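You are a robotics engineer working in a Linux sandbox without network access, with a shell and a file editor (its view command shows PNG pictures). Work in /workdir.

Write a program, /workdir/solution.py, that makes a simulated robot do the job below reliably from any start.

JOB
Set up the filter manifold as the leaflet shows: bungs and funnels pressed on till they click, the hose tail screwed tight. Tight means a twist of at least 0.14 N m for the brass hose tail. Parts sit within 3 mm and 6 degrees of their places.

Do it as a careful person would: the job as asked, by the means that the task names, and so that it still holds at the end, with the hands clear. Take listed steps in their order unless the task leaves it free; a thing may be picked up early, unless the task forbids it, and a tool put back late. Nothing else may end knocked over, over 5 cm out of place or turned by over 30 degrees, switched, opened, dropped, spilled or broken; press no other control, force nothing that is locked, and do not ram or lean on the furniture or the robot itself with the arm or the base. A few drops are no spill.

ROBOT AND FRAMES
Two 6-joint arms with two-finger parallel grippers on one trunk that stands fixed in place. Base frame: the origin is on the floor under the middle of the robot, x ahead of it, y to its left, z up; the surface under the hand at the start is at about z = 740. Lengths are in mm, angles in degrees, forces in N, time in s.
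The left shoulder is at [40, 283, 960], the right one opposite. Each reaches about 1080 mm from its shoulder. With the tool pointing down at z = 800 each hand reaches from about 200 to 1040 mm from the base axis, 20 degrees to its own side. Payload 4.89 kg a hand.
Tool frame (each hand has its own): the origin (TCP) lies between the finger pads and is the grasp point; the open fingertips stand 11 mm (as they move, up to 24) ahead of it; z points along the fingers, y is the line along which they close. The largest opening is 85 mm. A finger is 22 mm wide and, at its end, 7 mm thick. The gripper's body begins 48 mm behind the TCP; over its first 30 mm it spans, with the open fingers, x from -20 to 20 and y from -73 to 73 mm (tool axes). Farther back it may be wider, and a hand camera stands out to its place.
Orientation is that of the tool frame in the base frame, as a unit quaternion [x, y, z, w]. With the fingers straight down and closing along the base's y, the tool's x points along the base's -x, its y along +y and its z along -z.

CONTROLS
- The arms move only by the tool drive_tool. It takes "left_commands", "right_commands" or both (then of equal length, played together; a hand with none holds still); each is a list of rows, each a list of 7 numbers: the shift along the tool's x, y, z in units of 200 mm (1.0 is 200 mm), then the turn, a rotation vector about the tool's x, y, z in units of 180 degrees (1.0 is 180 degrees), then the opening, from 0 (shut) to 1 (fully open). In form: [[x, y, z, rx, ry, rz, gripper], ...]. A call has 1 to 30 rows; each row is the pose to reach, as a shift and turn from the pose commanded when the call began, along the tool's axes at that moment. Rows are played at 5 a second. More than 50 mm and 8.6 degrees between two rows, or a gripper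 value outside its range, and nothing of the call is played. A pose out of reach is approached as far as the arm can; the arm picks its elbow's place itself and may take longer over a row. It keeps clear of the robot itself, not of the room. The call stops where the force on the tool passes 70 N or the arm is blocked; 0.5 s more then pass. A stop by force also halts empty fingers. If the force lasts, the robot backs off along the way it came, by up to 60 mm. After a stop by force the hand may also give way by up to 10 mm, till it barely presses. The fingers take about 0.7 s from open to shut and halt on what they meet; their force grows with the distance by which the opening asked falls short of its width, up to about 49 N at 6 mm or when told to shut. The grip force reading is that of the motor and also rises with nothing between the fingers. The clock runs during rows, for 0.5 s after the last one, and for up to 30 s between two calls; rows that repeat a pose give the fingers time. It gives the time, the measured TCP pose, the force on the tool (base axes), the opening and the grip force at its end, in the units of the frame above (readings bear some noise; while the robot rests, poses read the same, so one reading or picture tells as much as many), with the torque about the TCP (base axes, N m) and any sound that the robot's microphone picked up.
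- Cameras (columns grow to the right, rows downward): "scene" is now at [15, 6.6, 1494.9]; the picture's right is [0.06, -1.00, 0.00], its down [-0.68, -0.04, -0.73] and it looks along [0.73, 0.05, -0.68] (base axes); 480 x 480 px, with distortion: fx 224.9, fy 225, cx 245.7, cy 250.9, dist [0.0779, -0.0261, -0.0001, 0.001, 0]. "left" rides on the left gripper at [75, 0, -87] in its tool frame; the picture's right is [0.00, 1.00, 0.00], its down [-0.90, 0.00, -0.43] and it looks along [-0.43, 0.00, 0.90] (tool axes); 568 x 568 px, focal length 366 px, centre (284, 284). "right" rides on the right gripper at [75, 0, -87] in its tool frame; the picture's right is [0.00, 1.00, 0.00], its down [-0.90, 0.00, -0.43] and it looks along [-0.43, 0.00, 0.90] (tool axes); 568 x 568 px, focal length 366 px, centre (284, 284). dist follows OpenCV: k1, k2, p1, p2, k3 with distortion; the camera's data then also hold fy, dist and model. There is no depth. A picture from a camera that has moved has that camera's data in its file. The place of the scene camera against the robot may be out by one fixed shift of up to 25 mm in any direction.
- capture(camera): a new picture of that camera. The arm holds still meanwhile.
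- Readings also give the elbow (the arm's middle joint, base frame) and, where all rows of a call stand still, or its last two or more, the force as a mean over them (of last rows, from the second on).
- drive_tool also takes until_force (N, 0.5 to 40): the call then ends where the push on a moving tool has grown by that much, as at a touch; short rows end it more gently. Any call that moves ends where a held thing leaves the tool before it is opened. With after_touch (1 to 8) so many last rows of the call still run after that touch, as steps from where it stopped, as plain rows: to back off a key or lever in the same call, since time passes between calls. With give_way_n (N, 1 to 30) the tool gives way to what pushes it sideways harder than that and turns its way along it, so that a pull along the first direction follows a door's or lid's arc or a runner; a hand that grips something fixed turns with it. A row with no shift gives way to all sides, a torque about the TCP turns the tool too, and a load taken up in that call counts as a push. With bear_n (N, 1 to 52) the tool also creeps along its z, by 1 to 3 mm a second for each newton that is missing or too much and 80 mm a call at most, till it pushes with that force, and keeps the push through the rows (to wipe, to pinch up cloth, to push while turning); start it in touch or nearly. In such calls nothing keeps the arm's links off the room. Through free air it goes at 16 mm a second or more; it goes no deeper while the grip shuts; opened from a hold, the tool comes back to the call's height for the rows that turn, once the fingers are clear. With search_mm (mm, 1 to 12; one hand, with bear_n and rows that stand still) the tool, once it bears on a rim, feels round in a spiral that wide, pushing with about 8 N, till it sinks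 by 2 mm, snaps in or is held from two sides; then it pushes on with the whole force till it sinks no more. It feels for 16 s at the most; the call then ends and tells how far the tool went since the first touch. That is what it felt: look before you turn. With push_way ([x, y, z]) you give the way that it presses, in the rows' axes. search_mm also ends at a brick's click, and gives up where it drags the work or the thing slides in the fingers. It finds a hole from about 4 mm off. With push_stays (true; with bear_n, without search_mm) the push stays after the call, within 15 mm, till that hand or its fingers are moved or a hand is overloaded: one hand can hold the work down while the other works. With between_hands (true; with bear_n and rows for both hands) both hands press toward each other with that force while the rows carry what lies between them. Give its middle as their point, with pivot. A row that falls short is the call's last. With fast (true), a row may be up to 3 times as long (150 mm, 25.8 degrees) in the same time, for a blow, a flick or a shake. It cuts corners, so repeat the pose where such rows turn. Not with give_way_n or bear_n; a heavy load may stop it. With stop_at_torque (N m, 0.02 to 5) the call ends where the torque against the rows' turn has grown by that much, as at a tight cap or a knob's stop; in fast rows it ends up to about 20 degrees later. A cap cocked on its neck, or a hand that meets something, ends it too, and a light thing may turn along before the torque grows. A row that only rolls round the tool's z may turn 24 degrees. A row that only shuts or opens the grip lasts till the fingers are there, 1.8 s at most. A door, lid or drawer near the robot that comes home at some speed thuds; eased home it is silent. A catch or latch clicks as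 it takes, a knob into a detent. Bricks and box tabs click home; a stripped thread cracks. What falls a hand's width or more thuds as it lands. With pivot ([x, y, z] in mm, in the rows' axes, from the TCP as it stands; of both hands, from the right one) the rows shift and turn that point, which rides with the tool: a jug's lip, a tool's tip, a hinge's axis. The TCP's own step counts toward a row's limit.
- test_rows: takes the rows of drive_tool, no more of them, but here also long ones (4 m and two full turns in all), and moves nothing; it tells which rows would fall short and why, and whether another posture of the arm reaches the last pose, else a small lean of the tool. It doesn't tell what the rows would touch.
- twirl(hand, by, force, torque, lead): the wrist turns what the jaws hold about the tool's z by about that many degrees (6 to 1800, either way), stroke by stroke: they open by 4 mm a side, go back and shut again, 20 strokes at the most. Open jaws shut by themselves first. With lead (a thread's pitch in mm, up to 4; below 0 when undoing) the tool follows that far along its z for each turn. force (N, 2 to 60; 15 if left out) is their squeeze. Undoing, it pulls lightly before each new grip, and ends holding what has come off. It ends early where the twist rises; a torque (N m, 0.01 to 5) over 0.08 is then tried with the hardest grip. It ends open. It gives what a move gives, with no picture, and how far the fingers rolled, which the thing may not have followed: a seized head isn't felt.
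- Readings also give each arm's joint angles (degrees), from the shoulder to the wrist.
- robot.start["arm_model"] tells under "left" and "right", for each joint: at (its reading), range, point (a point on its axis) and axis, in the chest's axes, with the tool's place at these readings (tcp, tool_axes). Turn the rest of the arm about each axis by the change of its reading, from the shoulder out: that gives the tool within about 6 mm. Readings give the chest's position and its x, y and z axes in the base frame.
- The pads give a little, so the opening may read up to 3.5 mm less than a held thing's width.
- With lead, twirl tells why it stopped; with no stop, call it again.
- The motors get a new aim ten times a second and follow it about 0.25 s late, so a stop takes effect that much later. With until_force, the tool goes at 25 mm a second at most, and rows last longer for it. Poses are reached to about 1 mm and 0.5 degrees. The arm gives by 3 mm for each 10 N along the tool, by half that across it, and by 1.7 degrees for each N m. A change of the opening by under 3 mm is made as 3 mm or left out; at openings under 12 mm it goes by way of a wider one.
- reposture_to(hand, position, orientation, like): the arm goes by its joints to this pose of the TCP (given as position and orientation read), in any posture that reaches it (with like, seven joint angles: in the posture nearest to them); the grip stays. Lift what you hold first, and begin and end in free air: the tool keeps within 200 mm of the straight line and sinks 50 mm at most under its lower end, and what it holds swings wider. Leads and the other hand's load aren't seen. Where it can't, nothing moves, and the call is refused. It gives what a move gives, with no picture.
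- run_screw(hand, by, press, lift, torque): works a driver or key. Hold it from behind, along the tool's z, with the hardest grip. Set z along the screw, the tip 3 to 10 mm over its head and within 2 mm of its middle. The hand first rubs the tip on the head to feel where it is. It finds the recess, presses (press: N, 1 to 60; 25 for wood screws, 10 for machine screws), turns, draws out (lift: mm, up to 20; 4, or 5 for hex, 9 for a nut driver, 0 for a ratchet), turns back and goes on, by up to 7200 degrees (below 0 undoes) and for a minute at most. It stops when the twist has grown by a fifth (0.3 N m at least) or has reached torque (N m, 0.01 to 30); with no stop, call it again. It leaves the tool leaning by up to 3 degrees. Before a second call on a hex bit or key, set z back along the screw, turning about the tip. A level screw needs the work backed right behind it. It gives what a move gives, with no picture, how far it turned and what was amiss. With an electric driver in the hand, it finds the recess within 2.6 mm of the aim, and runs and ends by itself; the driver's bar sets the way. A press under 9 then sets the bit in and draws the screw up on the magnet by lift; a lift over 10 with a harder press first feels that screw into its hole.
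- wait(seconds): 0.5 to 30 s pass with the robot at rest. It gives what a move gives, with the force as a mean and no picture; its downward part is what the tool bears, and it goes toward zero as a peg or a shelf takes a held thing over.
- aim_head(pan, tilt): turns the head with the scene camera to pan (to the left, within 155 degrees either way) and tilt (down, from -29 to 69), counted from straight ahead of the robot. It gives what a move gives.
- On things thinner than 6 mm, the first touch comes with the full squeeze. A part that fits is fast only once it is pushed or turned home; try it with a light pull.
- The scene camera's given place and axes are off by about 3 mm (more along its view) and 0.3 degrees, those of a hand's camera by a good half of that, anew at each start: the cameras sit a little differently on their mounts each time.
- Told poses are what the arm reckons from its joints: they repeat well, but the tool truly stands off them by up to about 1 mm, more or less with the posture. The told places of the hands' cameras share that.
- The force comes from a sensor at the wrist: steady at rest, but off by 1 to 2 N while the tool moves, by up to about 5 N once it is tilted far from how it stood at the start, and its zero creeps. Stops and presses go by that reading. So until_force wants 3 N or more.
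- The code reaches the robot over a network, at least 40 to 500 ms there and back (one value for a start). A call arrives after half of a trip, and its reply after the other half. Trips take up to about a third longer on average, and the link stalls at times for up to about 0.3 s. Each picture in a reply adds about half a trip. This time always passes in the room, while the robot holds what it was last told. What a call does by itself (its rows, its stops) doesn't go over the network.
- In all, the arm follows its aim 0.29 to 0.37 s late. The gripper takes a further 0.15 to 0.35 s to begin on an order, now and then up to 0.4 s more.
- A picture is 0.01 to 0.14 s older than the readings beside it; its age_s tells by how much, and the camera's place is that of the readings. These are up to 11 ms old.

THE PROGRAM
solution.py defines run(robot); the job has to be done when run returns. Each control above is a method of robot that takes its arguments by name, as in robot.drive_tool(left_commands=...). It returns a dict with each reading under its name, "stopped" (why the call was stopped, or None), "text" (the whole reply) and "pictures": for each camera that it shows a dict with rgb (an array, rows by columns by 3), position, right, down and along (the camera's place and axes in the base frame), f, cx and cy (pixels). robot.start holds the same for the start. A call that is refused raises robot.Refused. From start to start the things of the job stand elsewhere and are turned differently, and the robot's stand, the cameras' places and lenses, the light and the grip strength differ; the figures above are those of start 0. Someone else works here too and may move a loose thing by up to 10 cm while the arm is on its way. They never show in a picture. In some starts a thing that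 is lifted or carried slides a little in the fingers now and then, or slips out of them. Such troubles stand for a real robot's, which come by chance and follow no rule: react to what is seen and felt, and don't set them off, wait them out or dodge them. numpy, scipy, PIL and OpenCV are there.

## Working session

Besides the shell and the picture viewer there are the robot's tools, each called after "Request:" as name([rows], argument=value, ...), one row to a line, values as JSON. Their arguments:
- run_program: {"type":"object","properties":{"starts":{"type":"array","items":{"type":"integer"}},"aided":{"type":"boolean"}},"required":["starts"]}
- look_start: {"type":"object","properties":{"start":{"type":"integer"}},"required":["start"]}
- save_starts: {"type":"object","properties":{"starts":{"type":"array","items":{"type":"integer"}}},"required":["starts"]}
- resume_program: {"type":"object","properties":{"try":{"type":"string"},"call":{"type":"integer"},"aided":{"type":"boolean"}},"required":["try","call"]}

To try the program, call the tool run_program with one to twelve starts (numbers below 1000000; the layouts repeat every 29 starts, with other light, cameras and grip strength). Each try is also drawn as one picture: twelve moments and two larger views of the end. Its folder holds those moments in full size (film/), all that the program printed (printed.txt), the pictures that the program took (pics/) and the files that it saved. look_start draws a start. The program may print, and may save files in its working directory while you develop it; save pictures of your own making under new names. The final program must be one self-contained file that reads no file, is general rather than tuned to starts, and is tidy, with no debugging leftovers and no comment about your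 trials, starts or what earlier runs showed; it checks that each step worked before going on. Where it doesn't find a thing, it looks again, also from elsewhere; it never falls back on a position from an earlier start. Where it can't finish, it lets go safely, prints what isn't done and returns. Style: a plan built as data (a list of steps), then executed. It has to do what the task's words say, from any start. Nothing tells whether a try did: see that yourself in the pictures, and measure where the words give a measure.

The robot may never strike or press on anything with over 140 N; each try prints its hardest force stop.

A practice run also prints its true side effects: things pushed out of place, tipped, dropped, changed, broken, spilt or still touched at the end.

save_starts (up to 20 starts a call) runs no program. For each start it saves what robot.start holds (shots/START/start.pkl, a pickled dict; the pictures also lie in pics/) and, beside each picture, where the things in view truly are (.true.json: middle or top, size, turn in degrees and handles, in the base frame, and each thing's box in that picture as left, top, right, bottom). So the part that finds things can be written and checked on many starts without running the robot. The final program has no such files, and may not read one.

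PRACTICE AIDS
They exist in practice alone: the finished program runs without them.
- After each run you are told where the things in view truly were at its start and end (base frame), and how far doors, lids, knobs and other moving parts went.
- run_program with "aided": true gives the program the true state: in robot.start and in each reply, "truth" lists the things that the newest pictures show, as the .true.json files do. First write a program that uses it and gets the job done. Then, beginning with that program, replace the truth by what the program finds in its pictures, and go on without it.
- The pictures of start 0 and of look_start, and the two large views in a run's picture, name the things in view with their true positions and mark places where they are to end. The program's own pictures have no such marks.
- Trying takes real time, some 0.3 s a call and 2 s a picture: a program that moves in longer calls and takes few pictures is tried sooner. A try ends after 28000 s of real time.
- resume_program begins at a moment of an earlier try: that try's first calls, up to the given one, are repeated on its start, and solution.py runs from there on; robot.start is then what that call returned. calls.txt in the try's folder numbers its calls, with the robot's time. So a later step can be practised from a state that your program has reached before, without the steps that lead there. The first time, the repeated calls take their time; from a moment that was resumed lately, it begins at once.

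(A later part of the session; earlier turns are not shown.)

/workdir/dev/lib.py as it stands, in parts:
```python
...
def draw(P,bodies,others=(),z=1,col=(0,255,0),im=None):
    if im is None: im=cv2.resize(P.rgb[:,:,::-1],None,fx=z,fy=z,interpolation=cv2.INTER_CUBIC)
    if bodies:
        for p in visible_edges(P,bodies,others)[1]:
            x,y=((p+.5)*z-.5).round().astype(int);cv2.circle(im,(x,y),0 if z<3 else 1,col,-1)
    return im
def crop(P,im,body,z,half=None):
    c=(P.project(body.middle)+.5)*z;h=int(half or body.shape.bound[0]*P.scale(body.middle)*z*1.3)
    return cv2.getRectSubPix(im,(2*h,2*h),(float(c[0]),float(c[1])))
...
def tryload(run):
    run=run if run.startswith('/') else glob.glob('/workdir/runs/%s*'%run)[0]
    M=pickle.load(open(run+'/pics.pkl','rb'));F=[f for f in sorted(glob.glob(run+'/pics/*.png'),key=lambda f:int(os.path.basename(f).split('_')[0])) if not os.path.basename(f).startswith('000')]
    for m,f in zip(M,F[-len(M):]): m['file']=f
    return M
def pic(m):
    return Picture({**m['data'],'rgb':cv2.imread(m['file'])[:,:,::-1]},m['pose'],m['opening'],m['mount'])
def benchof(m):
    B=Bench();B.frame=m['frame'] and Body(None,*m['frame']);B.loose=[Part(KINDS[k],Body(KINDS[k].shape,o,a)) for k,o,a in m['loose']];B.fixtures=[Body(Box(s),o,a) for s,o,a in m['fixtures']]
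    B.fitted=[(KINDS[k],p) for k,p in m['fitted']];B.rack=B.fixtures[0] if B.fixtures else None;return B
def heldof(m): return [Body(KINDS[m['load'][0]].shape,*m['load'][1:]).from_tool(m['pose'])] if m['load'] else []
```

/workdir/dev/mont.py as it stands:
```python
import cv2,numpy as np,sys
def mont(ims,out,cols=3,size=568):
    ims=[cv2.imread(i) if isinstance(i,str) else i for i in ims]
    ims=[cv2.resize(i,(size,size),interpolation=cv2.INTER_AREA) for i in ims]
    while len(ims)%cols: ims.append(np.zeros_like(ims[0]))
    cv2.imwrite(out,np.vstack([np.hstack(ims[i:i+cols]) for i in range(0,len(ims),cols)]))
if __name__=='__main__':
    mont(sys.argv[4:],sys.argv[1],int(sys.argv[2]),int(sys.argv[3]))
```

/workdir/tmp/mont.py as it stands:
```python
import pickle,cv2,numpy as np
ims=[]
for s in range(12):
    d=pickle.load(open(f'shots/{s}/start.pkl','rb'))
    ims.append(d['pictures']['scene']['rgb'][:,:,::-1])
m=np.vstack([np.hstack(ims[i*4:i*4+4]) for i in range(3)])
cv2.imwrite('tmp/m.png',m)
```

```bash
cd /workdir && tail -n +41 runs/017_start33/log.txt | grep -v PICTURE | cut -c1-215 | head -125 | sed 's/  */ /g'
```

```text
 38 77.9 l move<settle<pick 1 [608.9 33.6 765.5 75.6 -11.5 -43.6] F [1.0, 0.5, -0.8] o 32.8 
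 39 79.0 l move<settle<pick 1 [608.6 34.4 765.5 75.6 -11.5 -43.6] F [1.0, 0.3, -0.5] o 32.8 
 40 81.2 l set_opening<pick<install 3 [608.7 34.4 765.5 75.6 -11.5 -43.6] F [1.2, 0.1, -0.6] o 11.2 
 41 81.2 load sup 0.56 n 177 ch [ 0.5 -0.5 -1. -1.4 0.2 0.1] 
 42 82.8 l move<pick<install 1 [608.6 34.7 810.9 75.7 -11.4 -43.7] F [1.0, 0.2, -1.4] o 11.2 
 43 88.3 l move<travel<set_down 22 [563. -28. 830. -30. 39.2 -22.4] F [-1.7, -1.3, -0.7] o 11.2 
 44 88.3 load sup 0.65 n 171 ch [ 0. -0.5 1.2 -0.7 -1.5 0.1] 
 45 89.8 l move<set_down<install 1 [562.7 -27.4 796.6 -29.8 37.5 -21.6] F [-0.8, -1.0, -0.6] o 11.2 
 46 91.5 l feel<set_down<install 4 {'until_force': 4} [563.8 -27.9 786.1 -29.8 37.5 -21.6] F [-0.9, -1.4, 0.5] o 11.2 the force on the tool changed by as much 
 47 93.6 l set_opening<let_go<withdraw 3 [563.7 -27.9 786.1 -29.8 37.5 -21.6] F [-0.8, -1.3, 0.3] o 32.8 
 48 94.9 l move<withdraw<set_down 2 [520.9 -3.9 836.5 -29.8 37.5 -21.6] F [-0.7, -1.2, 0.1] o 32.8 
 49 94.9 --- pick hose tail [575.2 -35.2 760. ] [0. 0. 1.] left 7 [575.2 -35.2 766.3 -28.9 0. -0. ] [700.8 -46.7 814.3 -59.8 0. -0. ] True
 50 98.9 l move<travel<pick 10 [574.8 -35.8 836.3 -28.9 0.1 0.1] F [0.1, 0.2, 0.1] o 44.9 
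 51 98.9 confirm hose tail [575.2 -35.3 760. ] True sup 0.42 n 145 ch [-0.1 -0. 0. 0. 0. 2.6] 
 52 100.5 l move<pick<install 1 [574.7 -35.6 836.4 -28.9 0.1 0.1] F [-0.4, -0.4, -0.1] o 44.9 
 53 104.4 l feel<pick<install 15 {'until_force': 8} [575.7 -35. 766.1 -28.9 0.1 0.1] F [0.1, 0.6, 0.1] o 44.9 
 54 104.4 confirm hose tail [575.1 -35.7 760. ] True sup 0.44 n 228 ch [-0. -0.3 0. 0. 0. 15.9] 
 55 106.1 l move<settle<pick 1 [575.6 -35. 766.1 -28.9 0.1 0.1] F [-0.2, 0.2, 0.4] o 44.9 
 56 107.2 l move<settle<pick 1 [575.6 -35. 766.1 -28.9 0.1 0.1] F [-0.4, 0.4, 0.2] o 44.9 
 57 108.3 l move<settle<pick 1 [575. -36.3 766.1 -28.9 0.1 0.1] F [0.2, 0.3, -0.1] o 44.9 
 58 110.4 l set_opening<pick<install 3 [574.9 -36.4 766.2 -29. 0. 0. ] F [0.4, -0.3, 0.1] o 26.0 
 59 110.4 load sup 0.54 n 212 ch [-1.5 -0.4 1.5 0. -0.5 0. ] 
 60 112.0 l move<pick<install 1 [575.8 -35.9 811.6 -29. -0.1 0. ] F [0.0, -0.3, -1.0] o 26.0 
 61 114.7 l move<travel<insert 9 [700.9 -47.1 841.1 -59.9 -0.1 0.1] F [-0.1, 0.4, -0.5] o 26.0 
 62 114.7 load sup 0.54 n 215 ch [ 0.5 -0.3 -0.6 0.2 0.8 0. ] 
 62 114.7 manifold True sup 0.48 n 620 ch [-1.3 0.1 0. 0. 0. 0.3] ERR [-1. -0.5] 0.5
 63 116.3 l move<settle<insert 1 [699.6 -46.4 827.9 -59.8 0.9 -0.5] F [-0.2, 0.2, -0.5] o 26.0 
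 64 118.1 l feel<insert<install 4 {'until_force': 7} [700.1 -46.7 818.8 -59.7 0.8 -0.3] F [0.1, -0.1, 0.8] o 26.0 the force on the tool changed by as much 
 65 120.0 l bear<screw<install 5 {'bear_n': 6} [700.1 -46.7 818.8 -59.7 0.8 -0.3] F [-0.9, 1.2, 6.1] o 26.0 
 66 185.8 l twirl<screw<install 0 {'by': 1440, 'lead': 1.5, 'force': 20, 'torque': 0.3} [ 699.1 -45.1 816.5 -179.7 0.8 -0.5] F [-0.4, 0.5, 0.0] o 38.7 {'fingers rolled': 1020.0, 'strokes': 7}
 67 209.3 l twirl<screw<install 0 {'by': 1440, 'lead': 1.5, 'force': 20, 'torque': 0.3} [699.6 -45.1 816.7 1. 0.7 -0.3] F [-0.1, 0.4, 0.0] o 38.7 the twist at the wrist rose to the torqu {'fingers rolled'
 68 211.2 l set_opening<let_go<withdraw 3 [699.6 -45.1 816.7 1. 0.7 -0.3] F [-0.2, 0.6, -0.2] o 44.9 
 69 212.5 l move<withdraw<install 2 [698.5 -44.4 886.5 1. 0.7 -0.5] F [0.3, 0.0, -0.5] o 44.9 
 70 212.5 manifold True sup 0.51 n 559 ch [ 0.7 0.3 0. 0. 0. -0.2] ERR [-0.3 -0.2] 0.2
 70 212.5 --- pick bung [574. 300.3 753. ] [0. 0. 1.] left 19 [574.8 299. 776.5 -60. -2.5 4.3] [700.7 244.1 842.5 0.2 -5. -0. ] True
 71 216.0 l move<travel<pick 9 [578. 293.8 846.8 -60.2 -2.3 4.1] F [0.1, 0.6, 0.1] o 57.6 
 72 216.0 confirm bung [575.4 299.4 753. ] True sup 0.63 n 175 ch [ 0. -0. 0. 0. 0. 0.] ERR [ 0.4 -1.6 0. ] tilt 0.0 true 0
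 73 217.8 l move<pick<install 1 [579.2 293.1 846.4 -60.1 -2.4 4.3] F [0.2, 0.1, -0.1] o 57.6 
 74 221.7 l feel<pick<install 15 {'until_force': 8} [576.2 297.9 776.2 -60.1 -2.4 4.3] F [-0.3, 0.6, 0.4] o 57.6 
 75 221.7 confirm bung [575.4 299.2 753. ] True sup 0.72 n 260 ch [-0.1 -0.2 0. 0. 0. 0. ] ERR [ 0.4 -1.8 0. ] tilt 0.0 true 0
 76 224.1 l set_opening<pick<install 3 [576.3 297.8 776.6 -60.1 -2.4 4.7] F [0.1, 0.8, 0.8] o 34.1 
 77 224.1 load sup 0.54 n 210 ch [ 0. -0.6 -0.7 0.3 0.2 0. ] ERR [ 0.5 -1.7 0. ] tilt 0.0 true 1
 78 225.7 l move<pick<install 1 [576.5 297.7 820.9 -60.1 -2.4 4.7] F [-0.2, 0.6, -0.2] o 34.1 
 79 229.4 l move<travel<insert 14 [701.1 243.8 872.2 0.2 -5.3 -0. ] F [0.1, 0.8, 0.2] o 34.1 
 80 229.4 load sup 0.53 n 220 ch [-0.5 -0.6 -0.4 0. 0.2 -0. ] ERR [ 0.9 -0.8 -0.8] tilt 0.2 true 1
 80 229.4 manifold True sup 0.47 n 590 ch [ 1.5 -1. 0. 0. 0. -0.1] ERR [ 1.1 -1.2] 0.2
 81 231.0 l move<settle<insert 1 [702.9 244.4 860.4 0.1 -5.3 -0. ] F [0.7, 0.5, -0.1] o 35.2 
 82 232.1 l move<settle<insert 1 [702.8 243.3 860.2 0.1 -5.3 -0. ] F [0.2, 0.5, 0.1] o 35.6 
 83 233.8 l feel<insert<install 5 {'until_force': 7} [702.9 244.2 851.4 0.6 -5. 0.3] F [0.3, 0.2, -0.4] o 35.6 the force on the tool changed by as much 
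 84 239.6 l bear<insert<install 5 {'bear_n': 9, 'search_mm': 5} [702.6 245.1 843.5 0.6 -4.2 -0. ] F [1.2, -0.5, 0.8] o 35.6 it sank and bears again, or is held from {'the left tool went since the first touc
 85 241.5 l set_opening<let_go<withdraw 3 [702.5 245.1 843.5 0.6 -4.2 -0. ] F [0.2, 0.5, 0.1] o 57.6 
 86 242.9 l move<withdraw<install 2 [707.8 245.9 912.7 0.6 -4.2 -0. ] F [0.2, 0.3, -0.2] o 57.6 
 87 244.6 l move<travel<press 1 [700.5 243. 877.1 0.1 -0.2 -0.1] F [-0.1, -0.1, 0.3] o 11.6 
 88 246.7 l feel<press<install 6 {'until_force': 5} [701.1 243.3 857.2 0.1 -0.2 -0.1] F [-0.2, 0.2, 0.6] o 11.6 the force on the tool changed by as much 
 89 248.6 l push<press<install 5 [701.3 242.8 856.2 0.1 0. 0. ] F [-2.3, 1.1, 21.3] o 11.6 {'heard': 'snap'}
 90 249.8 l relax<push<press 1 [701.2 243.1 856.2 -0. 0. -0.1] F [2.5, -0.9, 4.4] o 11.6 
 91 250.8 l relax<push<press 1 [701.2 243.1 856.3 0.1 -0.2 -0.1] F [0.2, 0.4, 1.1] o 11.6 
 92 252.5 l move<press<install 4 [700.9 243.1 935.6 0.1 -0.2 -0.1] F [0.0, 0.1, -0.4] o 11.6 
 93 252.5 manifold True sup 0.52 n 645 ch [-0.2 0.3 0. 0. 0. -0. ] ERR [ 0.9 -0.9] 0.1
 93 252.5 --- pick bung [845.9 290.2 753. ] [0. 0. 1.] left 19 [845.9 290.2 775.6 -0. 0. 0. ] [700.8 138.4 841.6 -9.9 0. -0. ] True
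 94 255.0 l move<travel<pick 4 [846.1 290. 846.6 0.1 0. 0. ] F [0.0, 0.1, 0.4] o 58.0 
 95 255.0 confirm bung [846.2 288.6 753. ] True sup 0.61 n 175 ch [ 0. -0. 0. 0. 0. 0.] ERR [ 1.2 -1.4 0. ] tilt 0.0 true 0
 96 256.8 l move<pick<install 1 [846. 289.2 846.2 0.1 0.1 0.1] F [0.1, 0.6, -0.2] o 57.6 
 97 260.6 l feel<pick<install 15 {'until_force': 8} [846.4 288.4 775.5 0.1 0.1 0.1] F [0.2, 0.3, -0.4] o 57.6 
 98 260.6 confirm bung [846.2 288.6 753. ] True sup 0.68 n 270 ch [-0. 0. 0. 0. 0. 0.] ERR [ 1.2 -1.4 0. ] tilt 0.0 true 0
 99 263.1 l set_opening<pick<install 3 [846.4 288.5 776.5 0.1 0.2 0.1] F [-0.1, 0.3, 0.3] o 34.1 
 100 263.1 load sup 0.49 n 229 ch [ 0.5 -0.8 -0.3 -0.3 0.9 0. ] ERR [ 0.2 -0.5 -0. ] tilt 0.0 true 2
 101 264.6 l move<pick<install 1 [846.2 288.8 820.3 0.1 0.1 0.1] F [0.3, -0.3, -0.4] o 34.1 
 102 267.5 l move<travel<insert 10 [700.6 137.8 871.8 -9.8 0.2 0.1] F [-0.1, 0.4, 0.4] o 34.1 
 103 267.5 load sup 0.49 n 228 ch [ 0.9 -0.5 -1.2 -1. -0.4 -0. ] ERR [ 1.4 -0.7 -1.9] tilt 1.1 true 2
 103 267.5 manifold True sup 0.46 n 850 ch [-0.4 0.2 0. 0. 0. -0.1] ERR [ 0.4 -0.8] 0.1
 104 269.2 l move<settle<insert 1 [699.4 138.9 860.4 -9.8 -0. 1. ] F [-0.1, 0.5, 0.1] o 34.1 
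 105 270.3 l move<settle<insert 1 [699.5 138.9 860.8 -9.8 0.1 1. ] F [0.0, 0.6, -0.2] o 34.1 
 106 271.4 l move<settle<insert 1 [699.6 138.9 860.6 -10.3 -0.5 0.9] F [-0.2, 0.2, 0.0] o 34.1 
 107 273.3 l feel<insert<install 5 {'until_force': 7} [700.5 138.4 849.2 -9.9 -0.3 1.3] F [-0.4, 0.5, -0.1] o 35.2 the force on the tool changed by as much 
 108 283.6 l bear<insert<install 5 {'bear_n': 9, 'search_mm': 5} [702.5 138. 843.7 -10.2 -0.7 1.6] F [-0.5, 0.7, 2.6] o 34.8 it sank and bears again, or is held from {'the left tool went since the first touc
 109 285.8 l set_opening<let_go<withdraw 3 [702.5 138. 842.9 -10.2 -0.7 1.6] F [0.6, 0.0, -0.4] o 58.4 
 110 287.0 l move<withdraw<install 2 [703.9 136.3 913.1 -10.2 -0.6 1.5] F [0.3, -0.2, -0.3] o 58.4 
 111 290.9 l move<travel<park 14 [ 379.8 639.9 1080.2 -0. -0.2 0. ] F [0.2, 0.2, 0.2] o 58.0 
 112 296.7 r move<travel<press 20 [698.8 137.7 871.9 30. -0.2 -0.1] F [-0.1, -0.1, 0.6] o 12.0 
 113 298.6 r feel<press<install 5 {'until_force': 5} [700.9 137.9 857.5 30. -0.3 -0.1] F [-0.2, 0.2, 2.3] o 12.0 the force on the tool changed by as much 
 114 300.5 r push<press<install 5 [700.6 137.8 856.3 30. 0. 0. ] F [-1.8, -3.1, 19.5] o 12.3 {'heard': 'snap'}
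 115 301.6 r relax<push<press 1 [700.7 137.7 856.3 30. -0.1 -0. ] F [1.9, 0.0, 4.9] o 12.0 
 116 303.5 r relax<push<press 1 [700.6 138.2 856.4 30. -0.2 -0.2] F [0.8, -1.4, 3.0] o 12.3 
 117 305.2 r move<press<install 4 [699.7 139.7 935.6 30. 0.2 0.1] F [-0.1, 0.0, 0.3] o 12.0 
 118 305.2 manifold True sup 0.52 n 1013 ch [-1.5 1.8 0. 0. 0. -0.1] ERR [-1.1 1.1] 0.0
 119 311.0 r move<travel<park 19 [ 380.9 -639.8 1081.8 0.3 -0. 0.1] F [0.1, -0.3, 0.0] o 12.0 
 119 311.0 --- pick bung [811.4 164.9 753. ] [0. 0. 1.] left 19 [811.4 164.9 775.6 -10. 0. -0. ] [698.9 35.4 841.6 -20. 0. -0. ] True
 120 315.9 l move<travel<pick 16 [811.2 165.3 844.8 -9.9 -0.4 -0.1] F [0.0, -0.2, 0.1] o 58.0 
 121 315.9 confirm bung [810.5 165.8 753. ] True sup 0.65 n 176 ch [-0. 0. 0. 0. 0. 0.] ERR [ 0.5 -1.2 0. ] tilt 0.0 true 0
 122 318.4 l move<pick<install 1 [810. 166.1 844.8 -9.9 0.1 0.1] F [0.2, 0.3, 0.3] o 58.4 
 123 322.1 l feel<pick<install 14 {'until_force': 8} [810.3 165.3 775.3 -9.9 0.1 0.1] F [0.0, 0.5, 0.4] o 58.4 
 124 322.1 confirm bung [811.2 165.5 753. ] True sup 0.68 n 272 ch [ 0.8 -0.2 0. 0. 0. 0. ] ERR [ 1.2 -1.5 0. ] tilt 0.0 true 0
 125 323.8 l move<settle<pick 1 [810.3 165.3 775.4 -9.9 0.1 0.1] F [0.1, 0.2, 0.3] o 58.0 
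 126 324.9 l move<settle<pick 1 [811. 165.8 775.3 -10.4 0.1 0.1] F [-0.4, 0.5, -0.1] o 58.4 
 127 325.9 l move<settle<pick 1 [811. 165.8 775.2 -9.9 -0.5 -0.1] F [-0.1, 0.6, 0.1] o 58.4 
 128 328.4 l set_opening<pick<install 3 [811.1 165.8 775.5 -9.9 -0.5 -0.1] F [0.0, 0.3, 0.8] o 33.5 
 129 328.4 load sup 0.47 n 218 ch [ 0.2 -1. -1. -0.1 1. -0. ] ERR [ 1.3 -0.3 -0. ] tilt 0.0 true 1
 130 330.1 l move<pick<install 1 [811.6 165.8 820.4 -9.9 -0.5 -0.1] F [-0.3, 0.6, 0.0] o 33.5 
 131 332.9 l move<travel<insert 9 [698. 34.3 871.6 -20.1 0. 0.1] F [-0.5, 0.0, 0.0] o 33.5 
 132 332.9 load sup 0.46 n 217 ch [ 0.8 -0.2 -1. -0.6 -0.3 -0. ] ERR [ 2.2 -1.1 -0.9] tilt 0.9 true 1
 132 332.9 manifold False sup 0.45 n 847 ch [ 1.1 -1.5 0. 0. 0. 0.1] ERR [-1.1 1.1] 0.0
 132 332.9 !!!!! Trouble the manifold is not where it was
 132 332.9 Traceback (most recent call last):
 File "solution.py", line 1490, in run
 try: _run(_Robot(robot))
 ~~~~^^^^^^^^^^^^^^^
 File "solution.py", line 1419, in run
 step(job, *arguments)
 ~~~~^^^^^^^^^^^^^^^^^
 File "solution.py", line 1394, in install
 self.insert(arm, kind, place, leg)
 ~~~~~~~~~~~^^^^^^^^^^^^^^^^^^^^^^^
 File "solution.py", line 1336, in insert
 raise Trouble("the manifold is not where it was")
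<run_path>.Trouble: the manifold is not where it was
```

```bash
cd /workdir; ls -ld --time-style=full-iso runs/016_*/log.txt runs/016_*/solution.py runs/016_*/film.png runs/017*/film.png runs/017*/solution.py; grep -n "PICTURE" runs/017_start33/log.txt | tail -16 | sed 's/  */ /g' | tr '\n' ';'
cat > dev/t17.py <<'E'
from lib import *
M=tryload('017');ims=[]
for i in (29,30,31,35,36,37):
    m=M[i];P=pic(m);H=heldof(m) or [min([p.body for p in benchof(m).loose],key=lambda b:np.linalg.norm(b.middle-m['pose'][:3]))]
    ims.append(crop(P,draw(P,H,z=4),H[0],4,half=330))
mont(ims,'/workdir/tmp/m.png',3,600)
E
cd dev; python3 t17.py
```

```text
-rw-r--r-- 1 agent agent 1013011 1970-01-01 00:00:00.000000000 +0000 runs/016_start35/film.png
-rw-r--r-- 1 agent agent   10498 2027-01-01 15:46:25.616855836 +0000 runs/016_start35/log.txt
-rw-r--r-- 1 agent agent   73390 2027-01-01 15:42:18.769346573 +0000 runs/016_start35/solution.py
-rw-r--r-- 1 agent agent  995984 1970-01-01 00:00:00.000000000 +0000 runs/016_start37/film.png
-rw-r--r-- 1 agent agent    9855 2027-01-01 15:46:16.980855472 +0000 runs/016_start37/log.txt
-rw-r--r-- 1 agent agent   73390 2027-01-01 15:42:18.591069935 +0000 runs/016_start37/solution.py
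-rw-r--r-- 1 agent agent  996647 1970-01-01 00:00:00.000000000 +0000 runs/016_start54/film.png
-rw-r--r-- 1 agent agent   10705 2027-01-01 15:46:20.660855627 +0000 runs/016_start54/log.txt
-rw-r--r-- 1 agent agent   73390 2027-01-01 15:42:18.155985094 +0000 runs/016_start54/solution.py
-rw-r--r-- 1 agent agent  981896 1970-01-01 00:00:00.000000000 +0000 runs/017_start33/film.png
-rw-r--r-- 1 agent agent   72914 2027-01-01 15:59:46.189216555 +0000 runs/017_start33/solution.py
71: 62 114.7 l PICTURE 22 insert<install;81: 70 212.5 l PICTURE 23 install;85: 72 216.0 l PICTURE 24 pick<install;89: 75 221.7 l PICTURE 25 pick<install;92: 77 224.1 l PICTURE 26 pick<install;96: 80 229.4 l PICTURE 27 insert<install;111: 93 252.5 l PICTURE 28 install;115: 95 255.0 l PICTURE 29 pick<install;119: 98 260.6 l PICTURE 30 pick<install;122: 100 263.1 l PICTURE 31 pick<install;126: 103 267.5 l PICTURE 32 insert<install;143: 118 305.2 r PICTURE 33 install;148: 121 315.9 l PICTURE 34 pick<install;152: 124 322.1 l PICTURE 35 pick<install;158: 129 328.4 l PICTURE 36 pick<install;162: 132 332.9 l PICTURE 37 insert<install;
```

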